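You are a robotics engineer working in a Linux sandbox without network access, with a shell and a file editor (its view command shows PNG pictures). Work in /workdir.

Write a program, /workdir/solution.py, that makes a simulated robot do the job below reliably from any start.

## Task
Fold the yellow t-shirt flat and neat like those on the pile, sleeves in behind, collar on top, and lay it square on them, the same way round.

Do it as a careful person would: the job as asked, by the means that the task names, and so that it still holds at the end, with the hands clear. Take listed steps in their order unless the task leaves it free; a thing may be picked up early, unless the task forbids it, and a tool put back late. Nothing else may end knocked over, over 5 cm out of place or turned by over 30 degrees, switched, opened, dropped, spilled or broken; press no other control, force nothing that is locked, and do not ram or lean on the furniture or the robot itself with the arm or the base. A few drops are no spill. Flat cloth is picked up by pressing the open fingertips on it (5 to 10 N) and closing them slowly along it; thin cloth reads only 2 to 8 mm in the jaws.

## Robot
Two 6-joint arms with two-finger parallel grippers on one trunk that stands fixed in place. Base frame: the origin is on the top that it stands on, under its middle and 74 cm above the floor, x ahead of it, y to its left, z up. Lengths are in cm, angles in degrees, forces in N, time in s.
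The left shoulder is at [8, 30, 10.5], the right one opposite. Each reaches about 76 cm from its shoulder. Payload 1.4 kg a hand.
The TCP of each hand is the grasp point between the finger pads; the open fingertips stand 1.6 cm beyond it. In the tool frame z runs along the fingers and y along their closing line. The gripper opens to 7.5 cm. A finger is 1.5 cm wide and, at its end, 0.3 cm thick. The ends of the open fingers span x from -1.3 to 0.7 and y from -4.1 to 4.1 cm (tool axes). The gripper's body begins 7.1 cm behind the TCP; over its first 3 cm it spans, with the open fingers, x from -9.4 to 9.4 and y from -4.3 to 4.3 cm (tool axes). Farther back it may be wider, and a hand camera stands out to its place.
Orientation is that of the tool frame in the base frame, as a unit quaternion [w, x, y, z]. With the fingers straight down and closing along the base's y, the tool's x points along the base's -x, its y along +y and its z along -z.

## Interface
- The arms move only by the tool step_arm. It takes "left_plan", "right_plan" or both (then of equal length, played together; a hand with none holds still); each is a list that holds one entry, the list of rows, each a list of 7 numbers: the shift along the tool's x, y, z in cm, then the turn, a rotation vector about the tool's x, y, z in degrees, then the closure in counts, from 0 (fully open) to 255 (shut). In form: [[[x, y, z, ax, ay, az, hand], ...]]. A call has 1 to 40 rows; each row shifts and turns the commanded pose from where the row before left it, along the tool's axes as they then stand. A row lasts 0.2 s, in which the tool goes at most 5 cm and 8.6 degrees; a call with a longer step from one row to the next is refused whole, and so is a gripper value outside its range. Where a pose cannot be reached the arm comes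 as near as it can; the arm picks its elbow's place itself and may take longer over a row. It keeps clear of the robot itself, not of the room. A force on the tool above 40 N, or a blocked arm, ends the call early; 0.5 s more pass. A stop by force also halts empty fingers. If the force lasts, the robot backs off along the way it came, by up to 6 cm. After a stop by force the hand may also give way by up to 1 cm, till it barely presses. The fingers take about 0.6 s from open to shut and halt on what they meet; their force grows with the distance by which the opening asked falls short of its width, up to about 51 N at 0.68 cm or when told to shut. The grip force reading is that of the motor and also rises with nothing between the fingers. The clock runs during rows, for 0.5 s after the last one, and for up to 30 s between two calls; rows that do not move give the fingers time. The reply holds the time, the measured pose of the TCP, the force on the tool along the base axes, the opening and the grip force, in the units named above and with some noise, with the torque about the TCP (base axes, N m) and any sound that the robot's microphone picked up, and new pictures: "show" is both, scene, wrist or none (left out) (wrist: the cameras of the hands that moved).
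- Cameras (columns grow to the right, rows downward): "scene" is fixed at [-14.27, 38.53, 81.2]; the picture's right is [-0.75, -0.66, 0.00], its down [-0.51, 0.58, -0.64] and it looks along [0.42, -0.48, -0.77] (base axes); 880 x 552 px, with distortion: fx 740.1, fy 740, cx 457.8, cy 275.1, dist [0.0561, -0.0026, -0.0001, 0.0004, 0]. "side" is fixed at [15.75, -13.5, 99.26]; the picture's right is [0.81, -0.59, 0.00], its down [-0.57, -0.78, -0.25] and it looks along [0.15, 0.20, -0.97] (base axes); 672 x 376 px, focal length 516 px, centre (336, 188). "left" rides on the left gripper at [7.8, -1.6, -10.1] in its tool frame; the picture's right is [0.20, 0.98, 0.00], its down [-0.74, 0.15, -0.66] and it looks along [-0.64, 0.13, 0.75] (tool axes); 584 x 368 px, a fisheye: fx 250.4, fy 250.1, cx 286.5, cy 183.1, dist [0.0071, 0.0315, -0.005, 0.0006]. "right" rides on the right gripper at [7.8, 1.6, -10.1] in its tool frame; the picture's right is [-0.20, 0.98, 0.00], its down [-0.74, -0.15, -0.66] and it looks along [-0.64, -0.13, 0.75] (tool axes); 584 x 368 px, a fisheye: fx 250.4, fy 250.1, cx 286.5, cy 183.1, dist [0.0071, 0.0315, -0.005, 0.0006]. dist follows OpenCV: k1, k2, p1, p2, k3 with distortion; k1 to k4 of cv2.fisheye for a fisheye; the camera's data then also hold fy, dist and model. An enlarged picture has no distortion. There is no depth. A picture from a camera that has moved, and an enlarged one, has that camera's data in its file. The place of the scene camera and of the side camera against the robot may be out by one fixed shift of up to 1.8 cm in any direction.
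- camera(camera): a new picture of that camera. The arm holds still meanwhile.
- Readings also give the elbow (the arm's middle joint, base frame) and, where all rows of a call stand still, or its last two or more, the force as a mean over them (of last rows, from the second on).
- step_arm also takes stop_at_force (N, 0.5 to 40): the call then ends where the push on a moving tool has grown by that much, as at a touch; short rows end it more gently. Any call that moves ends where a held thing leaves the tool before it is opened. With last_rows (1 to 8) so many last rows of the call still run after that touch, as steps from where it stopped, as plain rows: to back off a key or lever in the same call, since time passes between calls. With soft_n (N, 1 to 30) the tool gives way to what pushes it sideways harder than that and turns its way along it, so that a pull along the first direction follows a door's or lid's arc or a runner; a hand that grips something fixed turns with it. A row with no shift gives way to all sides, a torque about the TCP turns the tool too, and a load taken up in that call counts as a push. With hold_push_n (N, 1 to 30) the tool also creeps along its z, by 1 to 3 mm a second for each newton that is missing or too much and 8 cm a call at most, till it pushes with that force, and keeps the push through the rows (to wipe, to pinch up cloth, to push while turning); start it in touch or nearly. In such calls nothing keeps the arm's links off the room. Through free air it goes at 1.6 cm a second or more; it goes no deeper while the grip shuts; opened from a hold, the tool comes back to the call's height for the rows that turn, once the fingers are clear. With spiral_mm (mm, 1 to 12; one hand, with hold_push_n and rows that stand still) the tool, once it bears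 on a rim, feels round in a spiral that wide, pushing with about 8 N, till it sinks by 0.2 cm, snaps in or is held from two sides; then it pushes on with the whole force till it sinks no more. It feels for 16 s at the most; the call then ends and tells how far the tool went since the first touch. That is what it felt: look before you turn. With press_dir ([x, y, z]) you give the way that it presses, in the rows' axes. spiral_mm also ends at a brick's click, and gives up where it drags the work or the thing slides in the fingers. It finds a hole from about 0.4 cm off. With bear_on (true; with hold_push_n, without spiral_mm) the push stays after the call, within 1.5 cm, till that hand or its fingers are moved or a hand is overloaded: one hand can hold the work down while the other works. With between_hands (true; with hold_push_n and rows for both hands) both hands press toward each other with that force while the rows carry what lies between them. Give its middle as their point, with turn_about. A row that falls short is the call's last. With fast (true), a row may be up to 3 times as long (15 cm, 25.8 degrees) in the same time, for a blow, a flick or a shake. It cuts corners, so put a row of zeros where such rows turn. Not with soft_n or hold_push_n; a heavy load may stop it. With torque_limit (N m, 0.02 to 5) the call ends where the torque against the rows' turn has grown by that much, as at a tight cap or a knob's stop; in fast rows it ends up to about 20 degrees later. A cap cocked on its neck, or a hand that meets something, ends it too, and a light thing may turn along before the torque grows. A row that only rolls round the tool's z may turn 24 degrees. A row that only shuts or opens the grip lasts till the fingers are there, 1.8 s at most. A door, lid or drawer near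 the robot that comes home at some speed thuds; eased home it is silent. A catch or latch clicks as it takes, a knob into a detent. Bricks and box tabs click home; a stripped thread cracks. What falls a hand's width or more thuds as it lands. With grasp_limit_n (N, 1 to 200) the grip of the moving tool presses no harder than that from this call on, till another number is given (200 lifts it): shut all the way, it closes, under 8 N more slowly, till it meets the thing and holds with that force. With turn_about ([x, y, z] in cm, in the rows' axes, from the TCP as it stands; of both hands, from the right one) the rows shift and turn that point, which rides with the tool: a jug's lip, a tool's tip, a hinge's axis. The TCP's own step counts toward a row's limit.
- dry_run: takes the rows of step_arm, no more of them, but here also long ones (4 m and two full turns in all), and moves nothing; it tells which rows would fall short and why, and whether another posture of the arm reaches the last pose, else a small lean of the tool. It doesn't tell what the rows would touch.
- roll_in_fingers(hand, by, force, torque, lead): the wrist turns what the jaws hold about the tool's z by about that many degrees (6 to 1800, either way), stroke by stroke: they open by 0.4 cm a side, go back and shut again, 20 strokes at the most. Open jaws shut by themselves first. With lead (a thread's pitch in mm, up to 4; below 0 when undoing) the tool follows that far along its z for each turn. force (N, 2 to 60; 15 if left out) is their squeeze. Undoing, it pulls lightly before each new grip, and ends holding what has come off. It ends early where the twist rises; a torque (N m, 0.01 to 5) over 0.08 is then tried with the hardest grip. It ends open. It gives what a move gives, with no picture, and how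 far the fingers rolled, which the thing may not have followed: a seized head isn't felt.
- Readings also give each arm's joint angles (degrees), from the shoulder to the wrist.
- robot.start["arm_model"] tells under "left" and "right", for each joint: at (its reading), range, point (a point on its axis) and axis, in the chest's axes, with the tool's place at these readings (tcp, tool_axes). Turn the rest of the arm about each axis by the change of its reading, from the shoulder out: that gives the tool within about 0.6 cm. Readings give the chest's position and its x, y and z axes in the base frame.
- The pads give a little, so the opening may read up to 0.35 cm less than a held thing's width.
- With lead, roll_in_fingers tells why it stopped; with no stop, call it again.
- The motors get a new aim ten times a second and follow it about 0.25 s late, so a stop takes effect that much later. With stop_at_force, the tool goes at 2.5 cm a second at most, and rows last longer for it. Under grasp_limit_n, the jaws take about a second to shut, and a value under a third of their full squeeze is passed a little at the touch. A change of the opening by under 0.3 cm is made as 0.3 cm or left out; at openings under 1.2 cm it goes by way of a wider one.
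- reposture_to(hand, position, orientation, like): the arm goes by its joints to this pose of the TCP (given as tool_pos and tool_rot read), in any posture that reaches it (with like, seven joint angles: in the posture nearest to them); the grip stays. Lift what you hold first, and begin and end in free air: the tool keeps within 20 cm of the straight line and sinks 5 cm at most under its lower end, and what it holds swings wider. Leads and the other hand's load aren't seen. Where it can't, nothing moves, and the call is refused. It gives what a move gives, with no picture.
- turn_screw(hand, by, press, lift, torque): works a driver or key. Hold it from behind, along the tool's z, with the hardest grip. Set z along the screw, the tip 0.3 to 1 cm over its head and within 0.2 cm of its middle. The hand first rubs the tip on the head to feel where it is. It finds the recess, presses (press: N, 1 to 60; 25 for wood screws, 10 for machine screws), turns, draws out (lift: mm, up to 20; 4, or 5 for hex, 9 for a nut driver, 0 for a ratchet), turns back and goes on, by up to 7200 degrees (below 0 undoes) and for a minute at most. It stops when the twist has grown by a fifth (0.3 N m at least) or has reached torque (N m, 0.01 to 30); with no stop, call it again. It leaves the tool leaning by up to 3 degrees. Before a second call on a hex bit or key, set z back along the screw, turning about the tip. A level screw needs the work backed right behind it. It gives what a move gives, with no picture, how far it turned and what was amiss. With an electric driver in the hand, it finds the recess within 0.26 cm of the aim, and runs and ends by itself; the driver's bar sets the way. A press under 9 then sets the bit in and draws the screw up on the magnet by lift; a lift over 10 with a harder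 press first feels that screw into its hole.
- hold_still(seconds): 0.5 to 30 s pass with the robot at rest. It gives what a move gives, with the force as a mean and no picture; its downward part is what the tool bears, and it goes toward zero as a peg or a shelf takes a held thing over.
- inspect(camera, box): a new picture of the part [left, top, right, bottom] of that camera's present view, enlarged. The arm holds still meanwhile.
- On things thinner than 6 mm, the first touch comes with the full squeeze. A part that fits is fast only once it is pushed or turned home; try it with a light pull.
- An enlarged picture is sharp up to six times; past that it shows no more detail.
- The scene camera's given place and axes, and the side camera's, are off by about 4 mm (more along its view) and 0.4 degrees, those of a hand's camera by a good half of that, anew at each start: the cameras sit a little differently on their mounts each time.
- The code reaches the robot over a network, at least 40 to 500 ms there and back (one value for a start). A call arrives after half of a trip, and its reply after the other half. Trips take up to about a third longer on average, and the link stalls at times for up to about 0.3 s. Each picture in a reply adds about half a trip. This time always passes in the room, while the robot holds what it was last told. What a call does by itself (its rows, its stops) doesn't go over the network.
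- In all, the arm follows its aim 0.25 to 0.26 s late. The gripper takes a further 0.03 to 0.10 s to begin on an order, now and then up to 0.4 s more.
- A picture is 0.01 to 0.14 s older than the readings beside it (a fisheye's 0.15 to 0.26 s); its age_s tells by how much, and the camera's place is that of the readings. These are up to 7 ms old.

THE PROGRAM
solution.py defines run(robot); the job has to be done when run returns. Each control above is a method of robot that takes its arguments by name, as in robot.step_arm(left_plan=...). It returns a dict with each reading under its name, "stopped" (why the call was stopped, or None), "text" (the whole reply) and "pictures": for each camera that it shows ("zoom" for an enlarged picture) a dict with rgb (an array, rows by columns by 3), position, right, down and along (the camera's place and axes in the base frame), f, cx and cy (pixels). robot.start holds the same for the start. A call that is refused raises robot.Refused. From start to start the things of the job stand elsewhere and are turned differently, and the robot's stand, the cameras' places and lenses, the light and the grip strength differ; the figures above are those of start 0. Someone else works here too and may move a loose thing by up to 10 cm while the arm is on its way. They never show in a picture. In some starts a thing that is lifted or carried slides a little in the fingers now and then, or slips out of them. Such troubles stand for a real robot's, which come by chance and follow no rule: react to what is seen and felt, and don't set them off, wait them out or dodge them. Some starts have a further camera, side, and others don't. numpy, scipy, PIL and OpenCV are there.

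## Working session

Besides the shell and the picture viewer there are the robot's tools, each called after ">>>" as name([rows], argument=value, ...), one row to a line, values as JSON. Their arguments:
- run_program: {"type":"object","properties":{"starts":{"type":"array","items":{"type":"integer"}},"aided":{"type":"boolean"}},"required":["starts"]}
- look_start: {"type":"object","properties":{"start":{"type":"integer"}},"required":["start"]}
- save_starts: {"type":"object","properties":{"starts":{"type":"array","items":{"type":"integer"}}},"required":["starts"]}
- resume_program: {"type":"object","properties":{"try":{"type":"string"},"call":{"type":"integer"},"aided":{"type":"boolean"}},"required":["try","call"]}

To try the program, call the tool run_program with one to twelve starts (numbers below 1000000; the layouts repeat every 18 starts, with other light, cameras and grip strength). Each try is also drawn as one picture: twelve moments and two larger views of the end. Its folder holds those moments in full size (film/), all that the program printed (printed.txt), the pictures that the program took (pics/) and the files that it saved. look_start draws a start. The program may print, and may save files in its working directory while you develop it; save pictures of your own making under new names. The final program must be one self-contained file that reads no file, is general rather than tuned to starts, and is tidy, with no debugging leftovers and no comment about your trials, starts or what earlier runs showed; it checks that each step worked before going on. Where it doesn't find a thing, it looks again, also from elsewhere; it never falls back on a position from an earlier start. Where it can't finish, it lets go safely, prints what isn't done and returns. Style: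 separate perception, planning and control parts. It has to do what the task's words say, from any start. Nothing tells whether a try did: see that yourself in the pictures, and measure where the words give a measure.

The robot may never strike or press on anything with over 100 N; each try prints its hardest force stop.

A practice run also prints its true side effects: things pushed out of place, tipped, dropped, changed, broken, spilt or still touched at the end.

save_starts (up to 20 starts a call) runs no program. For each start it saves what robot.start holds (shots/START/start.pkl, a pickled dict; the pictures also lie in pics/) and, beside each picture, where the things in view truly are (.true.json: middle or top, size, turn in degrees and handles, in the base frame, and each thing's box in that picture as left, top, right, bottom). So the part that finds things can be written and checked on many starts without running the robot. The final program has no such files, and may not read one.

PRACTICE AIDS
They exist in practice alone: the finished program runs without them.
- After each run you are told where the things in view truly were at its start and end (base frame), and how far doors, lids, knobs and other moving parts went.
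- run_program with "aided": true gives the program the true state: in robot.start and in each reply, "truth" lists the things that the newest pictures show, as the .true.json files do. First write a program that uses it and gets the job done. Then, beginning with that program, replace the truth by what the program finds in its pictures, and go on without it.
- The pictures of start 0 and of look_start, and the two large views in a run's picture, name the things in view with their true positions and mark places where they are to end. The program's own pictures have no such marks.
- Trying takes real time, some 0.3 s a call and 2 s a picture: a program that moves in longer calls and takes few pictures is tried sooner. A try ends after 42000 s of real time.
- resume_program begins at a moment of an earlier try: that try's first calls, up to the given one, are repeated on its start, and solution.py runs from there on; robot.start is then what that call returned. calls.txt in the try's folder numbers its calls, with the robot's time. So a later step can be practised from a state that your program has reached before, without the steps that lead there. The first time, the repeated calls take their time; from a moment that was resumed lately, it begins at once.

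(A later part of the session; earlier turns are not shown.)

View /workdir/tmp/a.jpg

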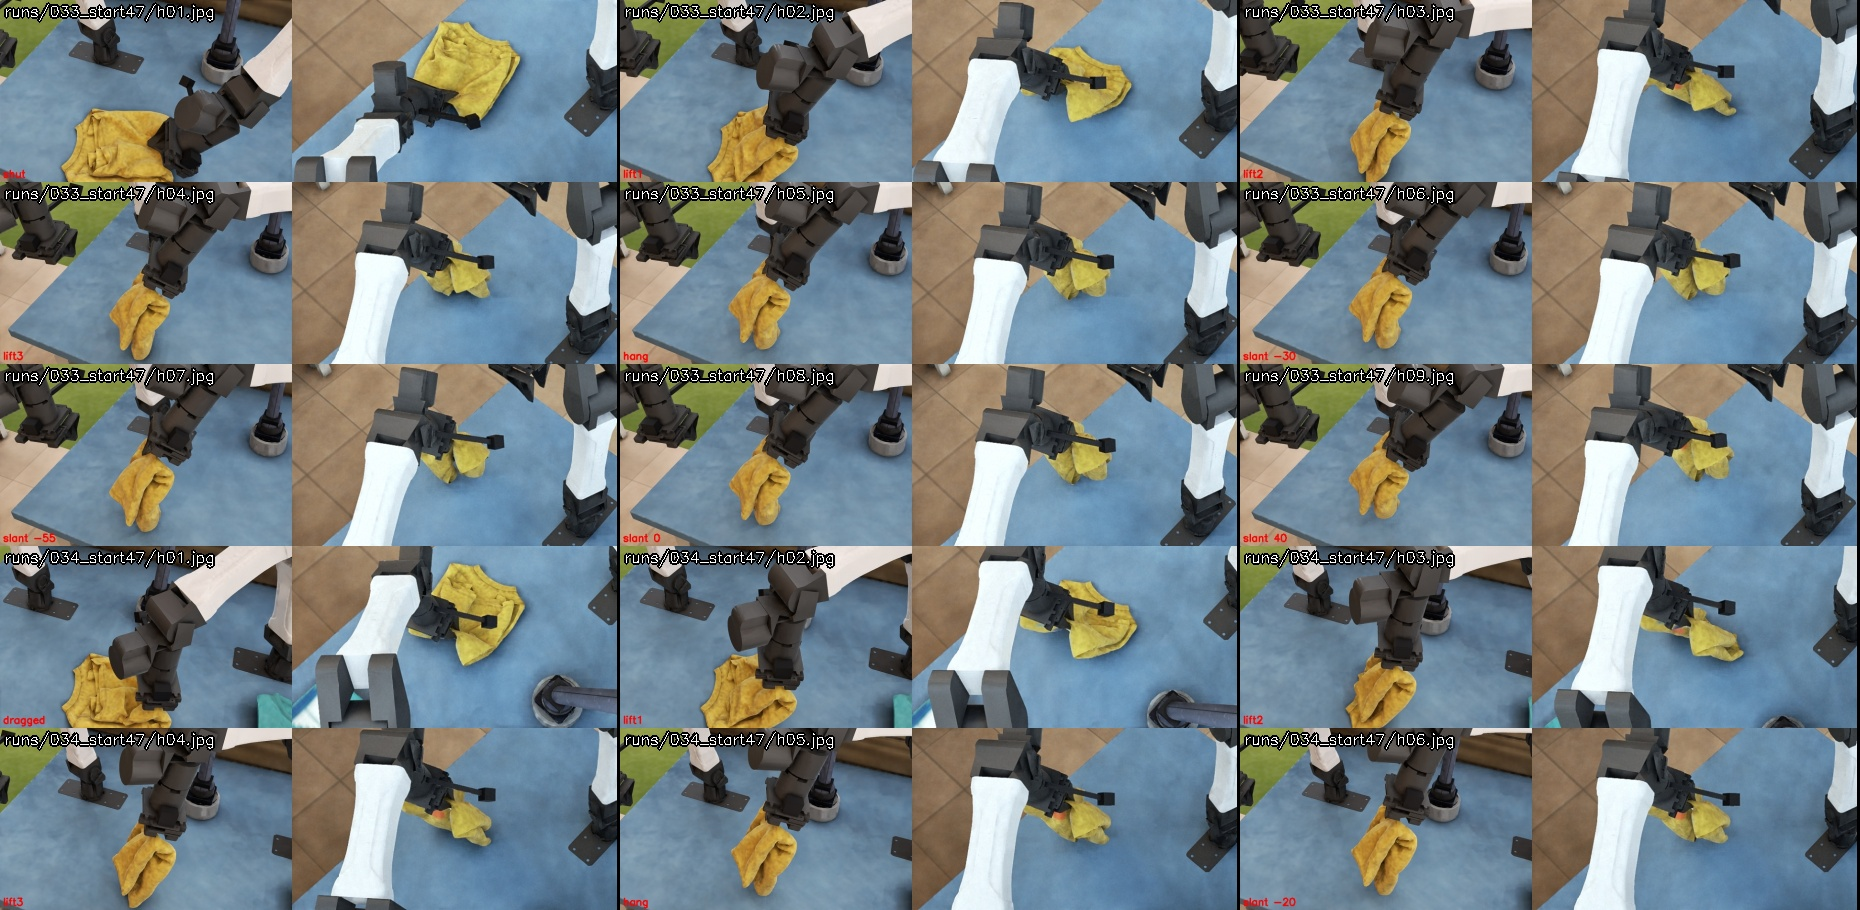

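View /workdir/tmp/b.jpg

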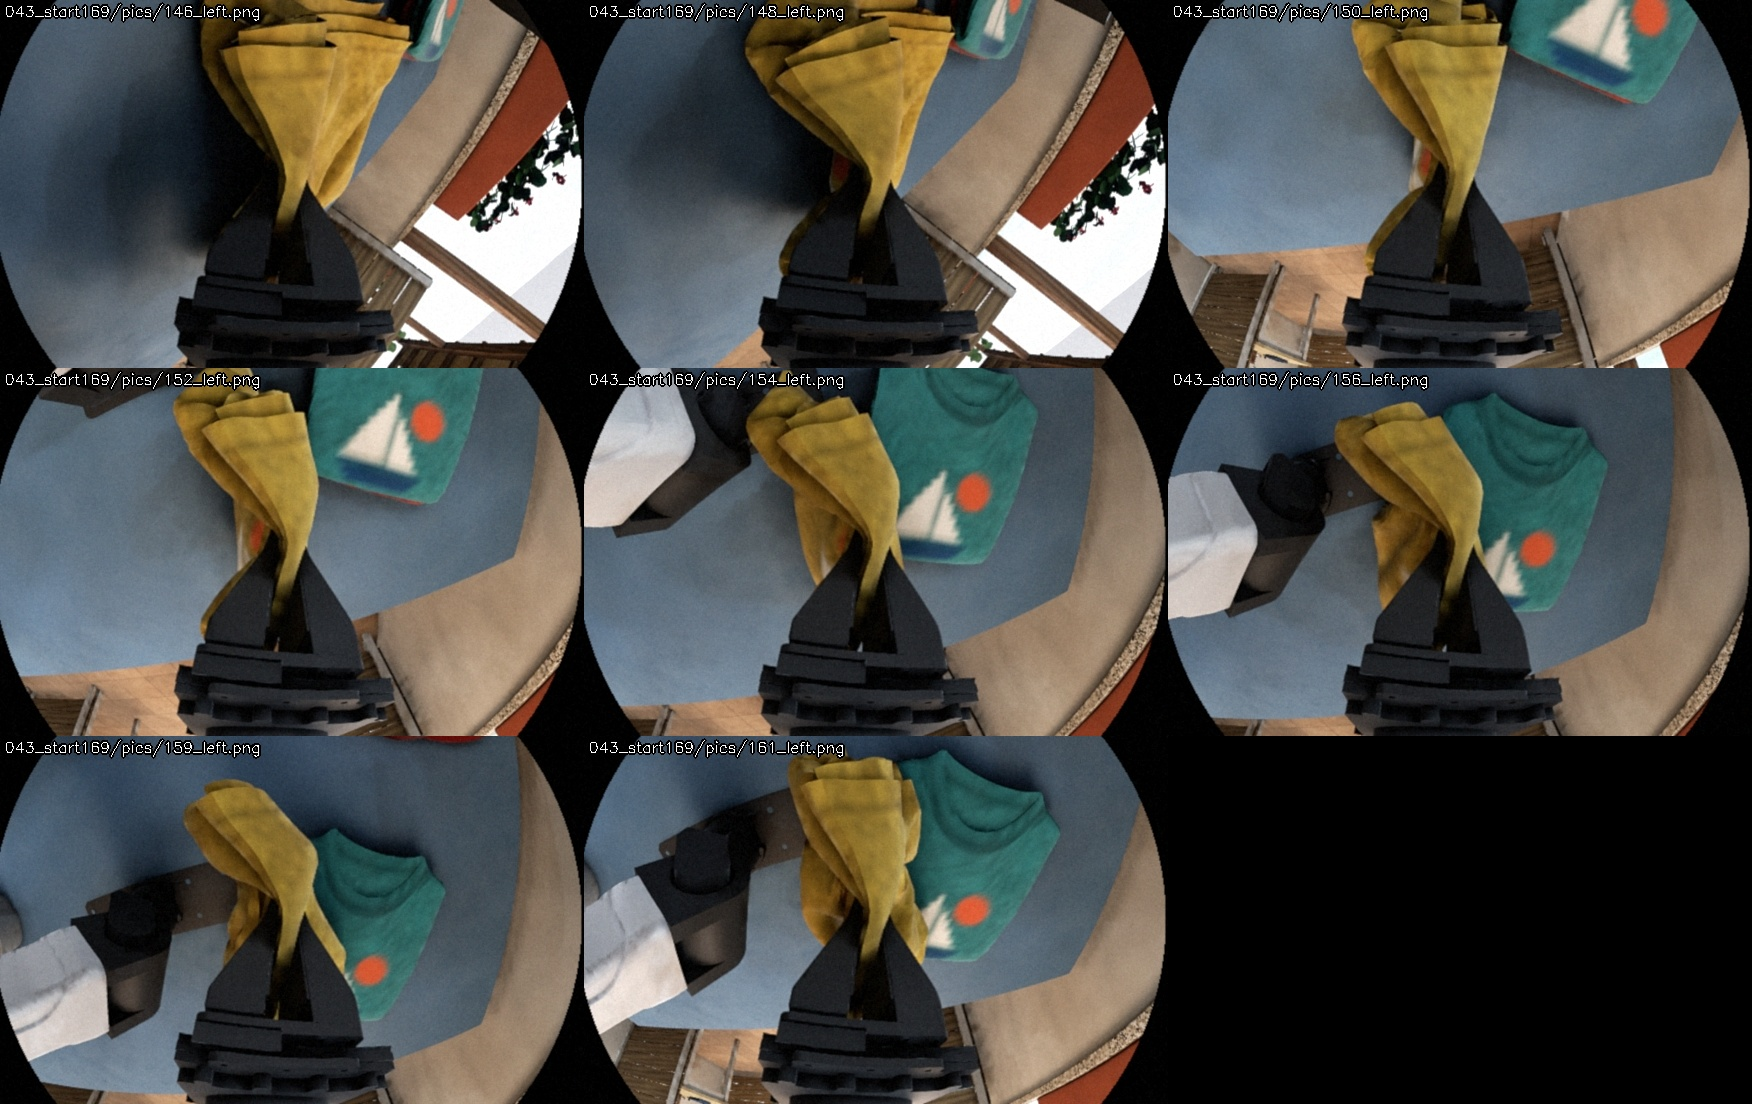

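```bash
cd /workdir && wc -l src/* && cat src/a_model.py
```

```text
   252 src/a_model.py
   430 src/b_percept.py
   676 src/c_plan.py
   617 src/d_control.py
    77 src/dev.py
  2052 total
"""Spread out the yellow t-shirt, fold it like those on the pile and lay it on them.

Lengths are in cm and angles in degrees, in the robot's base frame. The file has four parts:
models (robot, cameras, shirt), perception, planning and control.
"""
import itertools
from copy import copy
from dataclasses import dataclass, replace
from functools import partial

import cv2
import numpy as np
from scipy import ndimage, optimize
from scipy.spatial import cKDTree
from scipy.spatial.transform import Rotation

# ======================================================================================
# Models
# ======================================================================================

HANDS = ("left", "right")
SIDE = {"left": 1, "right": -1}
UP = np.array([0.0, 0.0, 1.0])
FINGERS_DOWN = np.diag([-1.0, 1.0, -1.0])
TIP_IN_TOOL = np.array([-0.3, 0.0, 1.6])
FULL_GAP = 7.5
SHUT_FINGERS = np.array([[x, side * y, z] for side in (1, -1) for x, y, z in
                         ((1.0, 0.6, 1.9), (-1.6, 0.6, 1.9), (1.8, 3.3, -4.5), (-5.0, 3.3, -4.5), (-6.0, 4.8, -7.5), (2.0, 4.8, -10.5))])

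# Upright parts of the stand (x, y, height, radius), and the plates under the arms.
POSTS = np.array([[0, 0, 3, 5.8], [0, 0, 70, 2.5], [6, 30, 10, 6.0], [6, -30, 10, 6.0]])
POLE_LEAN = 0.16
PLATE_X, PLATE_Y = (2.4, 9.6), (20.0, 40.0)

# Balls (x, y, z, radius) that enclose the left hand's fingers, body and camera, in the tool frame.
FINGER_BALLS = 4
HAND_BALLS = np.array([[-0.3, 2.5, -0.5, 1.8], [-0.3, -2.5, -0.5, 1.8], [-2.5, 3, -5.2, 2.8], [-2.5, -3, -5.2, 2.8],
                       [-4.4, 2.8, -8.4, 3.6], [-4.4, -2.8, -8.4, 3.6], [-4.4, 0, -13, 3.4],
                       [2.5, -0.9, -11.6, 1.6], [8.8, -1.7, -11.4, 2.2]])


def length(v):
    return np.linalg.norm(v, axis=-1)


def unit(v):
    return np.asarray(v, float) / np.maximum(length(v), 1e-9)[..., None]


def angle_of(v):
    return np.degrees(np.arctan2(v[..., 1], v[..., 0]))


def heading(angle):
    return np.stack([np.cos(np.radians(angle)), np.sin(np.radians(angle))], -1)


def wrapped(angle, period=360.0):
    return (angle + period / 2) % period - period / 2


def turned(points, angle):
    """Plane points turned about the origin."""
    points = np.asarray(points, float)
    return points[..., :1] * heading(angle) + points[..., 1:2] * heading(angle + 90)


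def at_height(points, z):
    points = np.asarray(points, float)[..., :2]
    return np.concatenate([points, np.full_like(points[..., :1], z)], -1)


def grid_of(*axes):
    """All combinations of these values, one to a row."""
    return np.stack(np.meshgrid(*axes), -1).reshape(-1, len(axes))


def matrix_of(quaternion):
    return Rotation.from_quat(np.roll(quaternion, -1)).as_matrix()


def plate_gap(points):
    """How far points of the table plane lie from the plates under the arms; negative on them."""
    plate = np.array([PLATE_X, PLATE_Y])
    beyond = abs(np.stack([points[..., 0], abs(points[..., 1])], -1) - plate.mean(1)) - np.ptp(plate, axis=1) / 2
    return length(np.maximum(beyond, 0)) + np.minimum(beyond.max(-1), 0)


def resampled(line, step):
    """Points at even steps along a polyline."""
    line = np.asarray(line, float)
    run = np.r_[0, np.cumsum(length(np.diff(line, axis=0)))]
    count = max(int(round(run[-1] / step)), 2)
    stops = (np.arange(count) + 0.5) * run[-1] / count
    return np.stack([np.interp(stops, run, column) for column in line.T], -1)


class Chain:
    """Closed-form kinematics and rough shape of one arm. Poses are given at the fingertips."""

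    def __init__(self, hand, model, chest):
        live = [i for i, axis in enumerate(model["axis"]) if np.any(axis)]
        point, axis = np.array(model["point"])[live] + chest, unit(np.array(model["axis"])[live])
        tool = Rotation.from_matrix(np.array(model["tool_axes"]).T).as_matrix()
        tip = np.array(model["tcp"]) + chest + tool @ TIP_IN_TOOL
        wrist = point[5] + axis[5] * ((point[4] - point[5]) @ axis[5])
        self.range = np.array(model["range"])[live]
        self.foot = point[0, :2]
        self.shoulder = length((point[1] - point[0])[:2]), point[1, 2]
        self.links = length(np.diff([*point[1:4], wrist], axis=0))
        self.wrist_in_tool = tool.T @ (wrist - tip)
        self.hand_balls = HAND_BALLS[:, :3] * [1, SIDE[hand], 1] - TIP_IN_TOOL
        self.radii = np.r_[HAND_BALLS[:, 3], 3.8, 4.0, 4.4, 3.8, 3.8, 4.4, 5.5, 3.8, 3.8, 3.8, 4.2]
        self.sign = np.sign([axis[0, 2], 1, 1, 1, np.cross(axis[4], tool[:, 2]) @ axis[3], -axis[5] @ tool[:, 2]])
        self.zero = np.array(model["at"])[live] - self._solve(tip, tool)[0]

    def _solve(self, tip, rot):
        """Joint angles and the places of the joints from wrist to shoulder; NaN where out of reach."""
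        wrist = tip + rot @ self.wrist_in_tool
        flat = wrist[..., :2] - self.foot
        out = at_height(unit(flat), 0.0)
        along = rot[..., 2]
        pitch = np.arctan2((along * out).sum(-1), along[..., 2]) % (2 * np.pi)
        swing = np.arcsin(np.clip(along[..., 1] * out[..., 0] - along[..., 0] * out[..., 1], -1, 1))

        def ray(tilt):
            return out * np.sin(tilt)[..., None] + UP * np.cos(tilt)[..., None]

        hinge = ray(pitch + np.pi / 2)
        roll = np.arctan2((rot[..., 1] * hinge).sum(-1), (rot[..., 0] * hinge).sum(-1))
        a, b, c = self.links
        r = length(flat) - self.shoulder[0] - c * np.sin(pitch)
        z = wrist[..., 2] - self.shoulder[1] - c * np.cos(pitch)
        with np.errstate(invalid="ignore"):
            elbow = np.arccos((r * r + z * z - a * a - b * b) / (2 * a * b))
        upper = np.arctan2(r, z) - np.arctan2(b * np.sin(elbow), a + b * np.cos(elbow))
        angles = np.stack([np.arctan2(flat[..., 1], flat[..., 0]), upper, elbow, pitch - upper - elbow, swing, roll], -1)
        shoulder = at_height(self.foot, self.shoulder[1]) + self.shoulder[0] * out
        places = wrist, wrist - 5.5 * hinge, wrist - c * ray(pitch), shoulder + a * ray(upper), shoulder
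        return np.degrees(angles) * self.sign, places, ray(upper + elbow - np.pi / 2)

    def slack(self, tip, rot):
        """Degrees left to the nearest joint limit; negative where a pose is out of reach."""
        angles = self._solve(tip, rot)[0]
        room = np.minimum(angles + self.zero - self.range[:, 0], self.range[:, 1] - angles - self.zero).min(-1)
        return np.nan_to_num(np.minimum(room, (angles[..., 2] - 14) / 3), nan=-99.0)

    def balls(self, tip, rot):
        """Centres of the balls that enclose hand and arm."""
        _, (wrist, motor, end, elbow, shoulder), crest = self._solve(tip, rot)
        links = (end, elbow + 5 * crest), (elbow, shoulder)
        arm = [wrist, motor] + [a + share * (b - a) for a, b in links for share in (0, 0.25, 0.5, 0.75)] + [shoulder]
        hand = tip[..., None, :] + self.hand_balls @ np.swapaxes(rot, -1, -2)
        return np.concatenate([hand, np.stack(arm, -2)], -2)

    def clearance(self, balls):
        """Least gap of hand and forearm to the stand, and of the hand to its own upper arm."""
        hand, free = len(HAND_BALLS), len(self.radii) - 4
        offset = balls[..., :free, None, :] - POSTS[:, :3]
        offset[..., 2] = np.maximum(offset[..., 2], 0)
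        stand = length(offset) - POSTS[:, 3] - self.radii[:free, None]
        own = length(balls[..., :hand, None, :] - balls[..., None, free:, :]) - self.radii[:hand, None] - self.radii[free:]
        return np.minimum(stand.min((-2, -1)), own.min((-2, -1)))

    def bearing(self, point):
        return angle_of(np.asarray(point, float)[..., :2] - self.foot)


class View:
    """One picture with its camera."""

    def __init__(self, picture, shift=0.0):
        self.rgb = picture["rgb"]
        self.pos = np.array(picture["position"], float) + shift
        self.axes = np.array([picture["right"], picture["down"], picture["along"]], float)
        self.focal = np.array([picture["f"], picture.get("fy", picture["f"])], float)
        self.centre = np.array([picture["cx"], picture["cy"]], float)
        self.dist = np.array(picture.get("dist", np.zeros(5)), float)
        self.fisheye = picture.get("model") == "fisheye"
        self.clear = np.ones(self.rgb.shape[:2], np.float32)

    def block(self, corners):
        """Marks as hidden what lies behind the solid with these corners."""
        pixels = self.project(corners, np.pi / 2)
        cv2.fillConvexPoly(self.clear, cv2.convexHull(np.rint(pixels).astype(np.int32)), 0)

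    def moved(self, pivot, rot, place):
        """The same picture, with its camera turned about a point and carried along with it to a new place."""
        view = copy(self)
        view.pos, view.axes = place + rot @ (self.pos - pivot), self.axes @ rot.T
        return view

    def corrected(self, change):
        """The same picture, with a rotation vector and a shift added to its camera's pose."""
        return self.moved(self.pos, Rotation.from_rotvec(change[:3], degrees=True).as_matrix(), self.pos + change[3:])

    def project(self, points, widest=1.0):
        """Pixels of points in space; far outside the picture for points out of view."""
        d = (np.asarray(points, float) - self.pos) @ self.axes.T
        k = self.dist
        if self.fisheye:
            r = np.maximum(length(d[..., :2]), 1e-9)
            a = np.arctan2(r, d[..., 2])
            a2 = a * a
            xy = d[..., :2] * (a * (1 + a2 * (k[0] + a2 * (k[1] + a2 * (k[2] + a2 * k[3])))) / r)[..., None]
            ahead = a < widest
        else:
            x, y = np.moveaxis(d[..., :2] / np.maximum(d[..., 2:], 1), -1, 0)
            r2 = np.minimum(x * x + y * y, 4)
            s = 1 + r2 * (k[0] + r2 * (k[1] + r2 * k[4]))
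            xy = np.stack([x * s + 2 * k[2] * x * y + k[3] * (r2 + 2 * x * x),
                           y * s + k[2] * (r2 + 2 * y * y) + 2 * k[3] * x * y], -1)
            ahead = d[..., 2] > 1
        return np.where(ahead[..., None], xy * self.focal + self.centre, -1e4)

    def on_plane(self, pixels, z):
        """Where the rays through these pixels meet the level plane at height z."""
        pixels = np.asarray(pixels, float)
        camera = np.array([[self.focal[0], 0, self.centre[0]], [0, self.focal[1], self.centre[1]], [0, 0, 1]])
        undistort = cv2.fisheye.undistortPoints if self.fisheye else cv2.undistortPoints
        rays = at_height(undistort(pixels.reshape(-1, 1, 2), camera, self.dist).reshape(pixels.shape), 1.0) @ self.axes
        return (self.pos + rays * (z - self.pos[2]) / np.minimum(rays[..., 2:], -1e-3))[..., :2]


class Pattern:
    """The rim of a shirt: x runs from the collar down its length, y across from the middle."""

    def __init__(self, half, dip):
        """Takes the edges of one half, from the lower end up to the neck, and the depth of the neckline."""
        mirrored = [np.array(edge[::-1]) * [1, -1] for edge in half[::-1]]
        end = [mirrored[-1][-1], half[0][0]]
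        neck = [NECK, (0.8 * dip, 2.8), (dip, 0.0), (0.8 * dip, -2.8), mirrored[0][0]]
        edges = [resampled(edge, 1.0) for edge in [end, *half, neck, *mirrored]]
        self.middle = np.array([half[0][0][0] / 2, 0.0])
        self.points = np.concatenate(edges)
        self.normals = np.concatenate([turned(unit(np.gradient(edge, axis=0)), -90) for edge in edges])
        self.edge = np.concatenate([np.full(len(edge), i) for i, edge in enumerate(edges)])
        self.corners = np.flatnonzero(self.edge != np.roll(self.edge, 1))
        self.tree = cKDTree(self.points)

    def outside(self, points):
        """How far points lie outside the rim; negative inside it."""
        nearest = self.tree.query(points)[1]
        return ((points - self.points[nearest]) * self.normals[nearest]).sum(-1)


SHIRT_LENGTH, FOLDED_LENGTH, FOLDED_WIDTH = 43.2, 22.9, 18.9
PILE_HEIGHT, PILE_RIM_HEIGHT, PACKET_RIM_HEIGHT = 4.2, 2.8, 1.6
NECK, SLEEVE_TIP, CUFF_END, ARMPIT, HEM = (0.0, 5.1), (11.0, 25.1), (19.1, 19.7), (17.6, 16.2), (SHIRT_LENGTH, 16.2)
PRINT = np.array([17.0, 0.0])
OPEN = Pattern([[HEM, ARMPIT], [ARMPIT, CUFF_END], [CUFF_END, SLEEVE_TIP], [SLEEVE_TIP, (4.4, 13.5), (1.7, 6.9), NECK]], 1.2)
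FOLDED = Pattern([[(FOLDED_LENGTH, FOLDED_WIDTH / 2), (1.8, FOLDED_WIDTH / 2)], [(1.8, FOLDED_WIDTH / 2), NECK]], 0.0)
```

```bash
cd /workdir && sed -n 1,420p src/c_plan.py
```

```text
# ======================================================================================
# Planning
# ======================================================================================

REAR_LIMIT = -19.0
PACKET_LENGTH = 22.0  # The shirt is folded to this length; it grows a little as it is turned over.
SCOOP_DEPTH = 5.6
MOST_TURN = 90.0
MOST_CREASES = 11.0


@dataclass(frozen=True)
class Aim:
    """A hand's goal: fingertip place, turn about the vertical, lean of the fingers toward x and y, and opening."""
    pos: np.ndarray
    yaw: float = 0.0
    lean: tuple = (0.0, 0.0)
    gap: float = 0.0

    @staticmethod
    def of(vector):
        return Aim(vector[:3], vector[3], tuple(vector[4:6]), vector[6])

    def vector(self):
        return np.r_[self.pos, self.yaw, self.lean, self.gap]

    def to(self, pos=None, **changes):
        return replace(self, pos=np.array(self.pos if pos is None else pos, float), **changes)

    def raised(self, by, **changes):
        return self.to(self.pos + by * UP, **changes)

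    def carried(self, pivot, place, turn):
        """The shut hand, moved along with a point of the table plane to a new place and turned about it."""
        return Aim(place + at_height(turned(self.pos[:2] - pivot, turn), 0.0), self.yaw + turn, tuple(turned(self.lean, turn)))


@dataclass(frozen=True)
class Leg:
    """A stretch of motion to these aims; with swing it goes round the arms' feet instead of straight."""
    aims: dict
    speed: float = 45.0
    seconds: float = 0.2
    swing: bool = False


@dataclass(frozen=True)
class Grasp:
    """A pinch on the cloth: its middle, the direction of the closing line, and the opening to begin with."""
    point: np.ndarray
    closing: float
    gap: float


def leaning(lean):
    lean = np.radians(lean)
    axis = np.stack([lean[..., 1], -lean[..., 0], 0 * lean[..., 0]], -1)
    return Rotation.from_rotvec(axis.reshape(-1, 3)).as_matrix().reshape(axis.shape + (3,))


def orientation(yaws, leans):
    return leaning(leans) @ Rotation.from_rotvec(yaws[:, None] * UP, degrees=True).as_matrix() @ FINGERS_DOWN


def orient(chain, aims, tilts=np.arange(0.0, 150.0, 1.5)):
    """Tool orientations for aim vectors, tilted outward as far as the arm's reach demands; the tilt is inf if none will do."""
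    rots = leaning(unit(aims[:, :2] - chain.foot)[:, None] * tilts[:, None]) @ orientation(aims[:, 3], aims[:, 4:6])[:, None]
    slack = chain.slack(aims[:, None, :3], rots)
    best, rows = np.argmax(np.minimum(slack, 4.0), axis=1), np.arange(len(aims))
    return rots[rows, best], np.where(slack[rows, best] > 1, tilts[best], np.inf)


def aim_at(chain, pos, rot, gap):
    """The aim with this fingertip place and tool orientation."""
    lean = unit(rot[:2, 2]) * np.degrees(np.arccos(np.clip(-rot[2, 2], -1, 1)))
    yaw = angle_of((leaning(lean).T @ rot @ FINGERS_DOWN)[:2, 0])
    return Aim(pos, chain.bearing(pos) + wrapped(yaw - chain.bearing(pos)), tuple(lean), gap)


def between(chain, start, end, shares, swing):
    """Aim vectors at these shares of the way, which runs straight or, with swing, round the arm's foot."""
    aims = start + shares[:, None] * (end - start)
    if swing:
        ends = np.array([start[:2], end[:2]])
        radius = np.interp(shares, (0, 1), length(ends - chain.foot))
        aims[:, :2] = chain.foot + radius[:, None] * heading(np.interp(shares, (0, 1), chain.bearing(ends)))
    return aims


def nearer_hand(place):
    return "left" if place[1] > 0 else "right"


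def off_the_foot(chain, place, radius):
    """The place, moved forward if need be to lie this far from the arm's foot."""
    least = chain.foot[0] + np.sqrt(max(radius ** 2 - (place[1] - chain.foot[1]) ** 2, 0))
    return np.array([least, *place[1:]]) if length(place[:2] - chain.foot) < radius else place


class Site:
    """The table top, the part of it where the fingers can work, and the lane between its side edge and the pile.

    reach is how far ahead the arms may go: out over the front edge, unless the top is so deep that it may end at a wall."""

    def __init__(self, edges, pile=None):
        self.pile, (self.front, right, left) = pile, edges
        x, y = GRID[..., 0], GRID[..., 1]
        self.table = (x < self.front) & (y > right) & (y < left)
        self.taken = pile.outside(GRID) < 3.0 if pile else np.zeros_like(self.table)
        stand = (length(GRID[..., None, :] - POSTS[:, :2]) < POSTS[:, 3] + 6.5).any(-1)
        self.free = grown(self.table & ~stand & ~self.taken, -0.75)
        others = y[self.taken & (x > PLATE_X[1])]
        self.lane = np.max(np.r_[others[others < 0] + 3, right, -32]), np.min(np.r_[others[others > 0] - 3, left, 32])
        self.reach = self.front + 12 if self.front < 52.4 else self.front - 3
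        self.centre = np.array([min(self.front, 48.0) - 16, self.middle(46)])

    def middle(self, span):
        """The y nearest to straight ahead at which something this wide fits into the lane."""
        low, high = self.lane[0] + span / 2, self.lane[1] - span / 2
        return np.clip(0, low, high) if low < high else (low + high) / 2

    def open_side(self):
        """The sign of y, in the pile's frame, on its side toward the middle of the table."""
        return 1 if self.pile.local(self.centre)[1] > 0 else -1

    def has_room(self, packet):
        """Whether a packet can lie so, clear of pile and stand and with at most its corners beyond the table's edge."""
        rim = packet.place(packet.rim())
        return (self.pile.outside(rim).min() > 0.5 and rim[:, 0].max() < self.front + 4.5 and plate_gap(rim).min() > -0.8
                and (length(rim[:, None] - POSTS[:, :2]) > POSTS[:, 3] - 1.8).all() and packet.outside(POSTS).min() > 0)


class Postures:
    """Picks turns and leans of the hands that the arms can take without meeting the stand or each other."""

    def __init__(self, chains, site):
        self.chains, self.site = chains, site
        self.ease = dict.fromkeys(HANDS, 0.0)

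    def _judge(self, hand, aims, tilts):
        """The cost of each aim vector (inf where it cannot be taken) and the arm's balls there."""
        chain = self.chains[hand]
        rots, tilt = orient(chain, aims, tilts)
        balls = chain.balls(aims[:, :3], rots)
        inside = (balls[..., 0] - chain.radii > REAR_LIMIT) & (balls[..., 0] + chain.radii < self.site.reach)
        ground = 0.5 + (PILE_HEIGHT + 0.5) * on_grid(self.site.taken, np.nan_to_num(balls))
        inside[:, FINGER_BALLS:] &= (balls[..., 2] - chain.radii > ground)[:, FINGER_BALLS:]
        room, roll = chain.clearance(balls), abs(aims[:, 3] - chain.bearing(aims))
        cost = 0.3 * tilt + 6 * np.maximum(4 - room, 0) + 0.5 * np.maximum(roll - 95, 0)
        return np.where((room > 1.5) & (roll < 150) & inside.all(-1), cost, np.inf), balls

    def _gap(self, left, right):
        radii = self.chains["left"].radii
        return (length(left[..., :, None, :] - right[..., None, :, :]) - radii - radii[:, None]).min((-2, -1))

    def strains(self, hand, aims, exact=False):
        """The cost of each of these aims; with exact, no tilt for the sake of reach is allowed."""
        return self._judge(hand, np.array([aim.vector() for aim in aims]), np.arange(0.0, 1 if exact else 61, 3))[0]

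    def strain(self, hand, aims, exact=False):
        return self.strains(hand, aims, exact).max()

    def facing(self, hand, place, yaw):
        """This yaw, give or take full turns, as the wrist takes it at that place."""
        bearing = self.chains[hand].bearing(place)
        return bearing + wrapped(yaw - bearing)

    def pressing(self, hand, aim):
        """The aim, so far under the surface that the soft arm presses on it with a few newtons."""
        return aim.raised(self.ease[hand] - min(0.35 + (length(aim.pos[:2] - self.chains[hand].foot) / 35) ** 2, 2.0))

    def splayed(self, aims, twists=(0,)):
        """The cost and the aims of two hands, leant toward each other and twisted just so far that their bodies keep clear."""
        line, options = unit(aims["left"].pos - aims["right"].pos)[:2], {}
        lean, twist = grid_of(np.arange(-12, 43, 3), twists).T
        for hand, aim in aims.items():
            rows = np.tile(aim.vector(), (len(lean), 1))
            rows[:, 3:6] += np.c_[twist, -SIDE[hand] * lean[:, None] * line]
            options[hand] = self._shortlist(hand, rows, 0.15 * abs(lean) + 0.003 * lean ** 2 + 0.5 * abs(twist), np.arange(0.0, 50, 3))
        cost, best = self._cheapest(options, 2.5)
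        return cost, best or aims

    def _ways(self, hand, start, end):
        """The best few ways by one stop between two aim vectors: their costs, stops, and the arm's balls along them."""
        chain, shares, stops, detours = self.chains[hand], np.arange(1, 7) / 6, [], []
        for travelled, rolled, wider in itertools.product((0.5, 0.15, 0.85), (0.5, 0.0, 1.0), (0, 5, -5, 10, -10)):
            stop = between(chain, start, end, np.array([travelled]), True)[0]
            stop[:2] += wider * unit(stop[:2] - chain.foot)
            stop[2] = max(stop[2], min(max(start[2], end[2]), 13.0))
            stop[3:6] = start[3:6] + rolled * (end - start)[3:6]
            stops.append(stop)
            detours.append(abs(wider) + 10 * abs(travelled - 0.5) + 10 * abs(rolled - 0.5))
        aims = np.array([[between(chain, start, stop, shares, True), between(chain, stop, end, shares, True)] for stop in stops])
        strain, balls = self._judge(hand, aims.reshape(-1, len(start)), np.arange(0.0, 120, 6))
        cost = np.minimum(strain, 150).reshape(len(stops), -1).sum(1) / 3 + detours
        order = np.argsort(cost)[:14]
        return cost[order], np.array(stops)[order], balls.reshape(len(stops), -1, *balls.shape[1:])[order]

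    def route(self, starts, ends):
        """Two legs through free air from the aims of both hands to the new aims of one or both."""
        costs, stops, balls = zip(*(self._ways(hand, starts[hand].vector(), ends.get(hand, starts[hand]).vector()) for hand in HANDS))
        crowding = np.nan_to_num(np.maximum(2.5 - self._gap(balls[0][:, None], balls[1]), 0)).sum(-1)
        picks = np.unravel_index(np.argmin(costs[0][:, None] + costs[1] + 20 * crowding), crowding.shape)
        middle = {hand: Aim.of(rows[i]) for hand, rows, i in zip(HANDS, stops, picks) if hand in ends}
        return [Leg(middle, 60, swing=True), Leg(ends, 60, swing=True)]

    def _shortlist(self, hand, aims, cost, tilts):
        strain, balls = self._judge(hand, aims, tilts)
        cost = cost + strain
        order = np.argsort(cost)[:min(150, np.isfinite(cost).sum())]
        return aims[order], cost[order], balls[order]

    def _cheapest(self, options, room=2.2):
        """The total cost and the aims of the best options that keep clear of each other; (inf, None) if there are none."""
        if any(len(cost) == 0 for _, cost, _ in options.values()):
            return np.inf, None
        picks = dict.fromkeys(options, 0)
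        if len(options) == 2:
            (_, left_cost, left), (_, right_cost, right) = (options[hand] for hand in HANDS)
            best = np.inf
            for i in range(len(left)):
                if left_cost[i] + right_cost[0] >= best:
                    break
                clear = np.flatnonzero(self._gap(left[i], right) > room)
                if len(clear) and left_cost[i] + right_cost[clear[0]] < best:
                    best, picks = left_cost[i] + right_cost[clear[0]], {"left": i, "right": clear[0]}
            if best == np.inf:
                return np.inf, None
        return (sum(options[hand][1][i] for hand, i in picks.items()),
                {hand: Aim.of(options[hand][0][i]) for hand, i in picks.items()})

    def for_pinch(self, grasps, turn=0.0, twist_cost=1.0):
        """Aims with both fingertips level on the table, leaving the wrists room to turn the cloth afterwards."""
        options = {}
        for hand, grasp in grasps.items():
            twist, lean = grid_of(np.arange(-180, 180, 10), np.arange(-45, 61, 7.5)).T
            yaw = self.facing(hand, grasp.point, grasp.closing - 90 + twist)
            aims = np.tile(Aim(at_height(grasp.point, 0.0), gap=grasp.gap).vector(), (len(yaw), 1))
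            aims[:, 3], aims[:, 4:6] = yaw, heading(yaw) * lean[:, None]
            tips = np.array([grasp.point + side * (grasp.gap / 2 + 0.3) * heading(yaw + 90) for side in (1, -1)])
            cost = twist_cost * abs(wrapped(twist, 180)) + 0.3 * abs(lean) + 0.015 * lean ** 2 + sum(60 * ~on_grid(self.site.table, tip) for tip in tips)
            cost = np.where((on_grid(self.site.taken, tips) | (plate_gap(tips) < 2.0)).any(0), np.inf, cost)
            cost = cost + 0.1 * abs(yaw + turn + 20 * SIDE[hand])
            options[hand] = self._shortlist(hand, aims, cost, np.zeros(1))
        return self._cheapest(options, 5.0)

    def share(self, grasps):
        """Gives one or two grasps to the hands that take them best. Returns their aims, or None."""
        results = []
        for hands in (HANDS, HANDS[::-1]):
            given = dict(zip(hands, grasps))
            turn = wrapped(90 - angle_of(given["left"].point - given["right"].point)) if len(given) == 2 else 0.0
            cost, aims = self.for_pinch(given, turn) if abs(turn) < 115 else (np.inf, None)
            results.append((cost + 0.5 * abs(turn) - 0.3 * sum(SIDE[h] * g.point[1] for h, g in given.items()), aims))
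        return min(results, key=lambda result: result[0])[1]

    def near(self, wishes):
        """The free aims nearest to these; a place too near the stand is moved forward."""
        for forward in range(0, 12, 2):
            options = {}
            for hand, wish in wishes.items():
                change = grid_of(np.arange(-135, 136, 15), *2 * [np.arange(-30, 31, 15)])
                aims = np.tile(wish.vector(), (len(change), 1))
                aims[:, :3] = off_the_foot(self.chains[hand], wish.pos, 11.0 if wish.pos[2] < 5 else 14.0) + [forward, 0, 0]
                aims[:, 3:6] += change
                cost = abs(change[:, 0]) + 1.2 * length(change[:, 1:])
                options[hand] = self._shortlist(hand, aims, cost, np.arange(0.0, 150.0, 6.0))
            aims = self._cheapest(options)[1]
            if aims:
                return aims
        return wishes

    def abreast(self, span, spare, yaws, x, z):
        """Both hands at this x and z, so far apart across the table, and with so much to spare in the lane."""
        middle = self.site.middle(span + spare)
        return self.near({hand: Aim(np.array([x, middle + SIDE[hand] * span / 2, z]), yaws[hand]) for hand in HANDS})

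    def lookout(self, cameras, slab):
        """The aim from which the nearer hand's camera (a view in the tool's frame) best shows this slab from above."""
        hand = nearer_hand(slab.middle())
        camera = cameras[hand]
        poses = grid_of(self.chains[hand].bearing(slab.middle()) + np.arange(-105, 106, 15), *2 * [np.arange(-45, 46, 15)])
        rots = orientation(poses[:, 0], poses[:, 1:])
        offsets = grid_of(*2 * [np.arange(-12, 13, 4)])
        tips = at_height(slab.middle() + offsets[:, None], 45.0) - rots @ camera.pos
        rim = at_height(slab.place(FOLDED.middle + 1.4 * (FOLDED.points[::4] - FOLDED.middle)), PILE_HEIGHT + 1)
        shown = sampled(camera.clear, camera.project((rim - tips[..., None, :]) @ rots).reshape(len(offsets), -1, 2))
        cost = 150 * (1 - shown.reshape(tips.shape[:2] + (-1,)).mean(-1)) + length(offsets)[:, None]
        offset, pose = np.unravel_index(np.argsort(cost, axis=None)[:8000], cost.shape)
        aims = np.c_[tips[offset, pose], poses[pose], np.zeros(len(pose))]
        return self._cheapest({hand: self._shortlist(hand, aims, cost[offset, pose], np.zeros(1))})[1] or self.near({hand: Aim.of(aims[0])})

    def close_look(self, slab, rim_height):
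        """An aim low over a folded shirt, where errors of the arm's readings shift its camera and its fingertips alike."""
        hand, side = nearer_hand(self.site.pile.middle()), self.site.open_side()
        place = slab.middle() + 4.0 * heading(self.site.pile.angle + 90 * side)
        yaw = self.facing(hand, place, self.site.pile.angle - 90 * side)
        return self.near({hand: Aim(at_height(place, rim_height + 6.4), yaw, tuple(-10 * heading(yaw)))})


def edge_grasp(point, inward, depth):
    """A pinch across the rim, with the inner finger this far on the cloth."""
    gap = min(depth + 2.0, FULL_GAP)
    return Grasp(point + (depth - gap / 2) * inward, angle_of(inward), gap)


def usable_corners(outline, site):
    index, angle, inward = outline.corners()
    index = index[on_grid(site.free, outline.rim[index] + 1.5 * inward[index])]
    return outline.rim[index], inward[index], angle[index]


def corner_grasps(outline, site, released, depth, rng):
    """Choices of one or two pinches on an unrecognised shirt, best first, given where the hands last let go of it.

    What hung lowest lies farthest from there, and is a true corner of the shirt."""
    points, inward, angle = usable_corners(outline, site)
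    merit = rng.normal(0, 0.5, len(points)) - 0.04 * angle
    picks = []
    if len(points) and len(released) == 2:
        height = abs((points - released[0]) @ turned(unit(released[0] - released[1]), 90))
        apex = np.argmax(height + merit)
        ends = [np.argmax(merit - length(points - place)) for place in released]
        ends.sort(key=lambda i: rng.normal(0, 2) - length(points[i] - points[apex]))
        picks = [[apex, end] for end in ends if height[apex] > 9 and length(points[apex] - points[end]) > 22]
        merit += height
    elif len(points) and len(released) == 1:
        far = np.argmax(length(points - released[0]) + merit)
        near = np.argmax(length(points - points[far]) + merit)
        picks = [[far, near]] if length(points[far] - points[near]) > 38 else []
        merit += length(points - released[0])
    else:
        merit += 0.3 * np.minimum(points[:, 0], 24)
        depth += 1.0
    choices = [[edge_grasp(points[i], inward[i], depth) for i in pick] for pick in picks + list(np.argsort(-merit)[:, None])]
    cells = GRID[grown(outline.mask, -1.5) & site.free]
    if len(cells):
        choices.append([Grasp(cells[np.argmin(length(cells - site.centre))], 90.0, FULL_GAP)])
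    return choices


def fold_line(side):
    """The shoulder end and the hem end of a side fold, in the pattern."""
    return np.array([[3.0, side * 10.1], [SHIRT_LENGTH, side * 11.1]])


def open_fold_line(outline, match, site):
    """Both ends of a side fold's line on the table, if the shirt lies open around them; else None."""
    best, line = 0.0, None
    for side in (1, -1):
        landmarks = np.array([NECK, HEM]) * [1, side]
        shifts = [local_shift(outline, match, length(OPEN.points - mark) < 8, 1.6) for mark in landmarks]
        ends = match.place(fold_line(side) + shifts)
        gaps, nearest = cKDTree(outline.rim).query(ends)
        ends = outline.rim[nearest]
        fits = [match.fit[length(OPEN.points - mark) < 8].mean() for mark in landmarks]
        merit = min(fits) + match.fit[side * OPEN.points[:, 1] > FOLDED_WIDTH / 2].mean()
        if min(fits) > 0.45 and gaps.max() < 1.0 and merit > 1.2 and ends[:, 0].mean() > best and on_grid(site.free, ends).all():
            best, line = ends[:, 0].mean(), ends
    return line


def line_grasps(ends, depth):
    """Pinches that gather the cloth into a ridge along the line between two rim points."""
    along = unit(ends[1] - ends[0])
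    return [Grasp(end + inset * along, angle_of(along) + 90, 4.2) for end, inset in zip(ends, (2.2, -0.6 * depth))]


def side_grasps(outline, match, site, depth):
    """Choices of pinches at the top and the bottom of one side of a recognised shirt, best first."""
    places, inward = match.place(OPEN.points), -turned(OPEN.normals, match.angle)
    seam = OPEN.points[:, 0] < SHIRT_LENGTH - 0.1
    lying = (ndimage.uniform_filter1d(match.fit, 3, mode="wrap") > 0.55) & seam & (abs(OPEN.points[:, 1]) > NECK[1])
    points, inward, local = places[lying], inward[lying], OPEN.points[lying]
    doubt = np.zeros(len(points))
    tips, tip_inward, _ = usable_corners(outline, site)
    if len(tips):
        gap, nearest = OPEN.tree.query(match.local(tips))
        points, inward = np.r_[points, tips], np.r_[inward, tip_inward]
        local, doubt = np.r_[local, OPEN.points[nearest]], np.r_[doubt, np.where(gap < 5, gap, np.inf)]
    doubt += np.where(on_grid(site.free, points + inward), 0.4 * np.maximum(24 - points[:, 0], 0), np.inf)
    choices = []
    for side in (1, -1) if len(points) else ():
        wanted = np.array([fold_line(side)[0], [SHIRT_LENGTH - 1.5, side * HEM[1]]])
        cost = length((local - wanted[:, None]) * [[[1.4, 0.7]], [[1.0, 1.0]]]) + doubt
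        top, bottom = cost.argmin(1)
        if cost[0, top] < 23 and cost[1, bottom] < 14:
            choices.append((cost[0, top] + cost[1, bottom], [edge_grasp(points[i], inward[i], depth) for i in (top, bottom)]))
    return [grasps for _, grasps in sorted(choices, key=lambda choice: choice[0])]


def shoulder_grasps(outline, match, site, depth):
    """Pinches on the rim nearest to where the far shoulder and hem corner belong, whether or not they lie flat."""
    free = np.flatnonzero(on_grid(site.free, outline.rim - outline.normals) & outline.sure)
    wanted = match.place(np.array([(6.0, 16.0), HEM]) * [1, far_side(match)])
    picks = free[length(outline.rim[free] - wanted[:, None]).argmin(1)] if len(free) else []
    return [[edge_grasp(outline.rim[i], -outline.normals[i], depth) for i in picks]] if len(picks) else []


def sleeve_grasps(outline, match, site, depth):
    """Choices of one pinch, the nearest to a sleeve's tip first. Hanging from there brings front and back into line again."""
    points, inward, _ = usable_corners(outline, site)
    return [[edge_grasp(points[i], inward[i], depth)] for i in np.argsort(length(abs(match.local(points)) - SLEEVE_TIP))]


def far_side(frame):
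    """The sign of y, in a shirt's frame, on the side away from the robot."""
    return 1 if wrapped(frame.angle) < 0 else -1


def plan_fetch(postures, outline, pile):
    """A pinch on a shirt that lies on or beside the pile, or None."""
    depth, beside = depth_of(outline.mask), pile.outside(GRID)
    cost = np.where((depth > 1) & (abs(beside) > 2) & postures.site.table, 0.1 * length(GRID - postures.site.centre) - np.minimum(depth, 5), np.inf)
    while cost.min() < np.inf:
        cell = np.unravel_index(np.argmin(cost), cost.shape)
        point = at_height(GRID[cell], (PILE_HEIGHT + 0.5) * (beside[cell] < 0))
        options = [(hand, Aim(point, postures.facing(hand, point, pile.angle + quarter), gap=6.0)) for hand in HANDS for quarter in (0, 90, 180, 270)
                   if (pile.outside(point[:2] + np.outer([3, -3], heading(pile.angle + quarter + 90))) * np.sign(beside[cell])).min() > 1]
```

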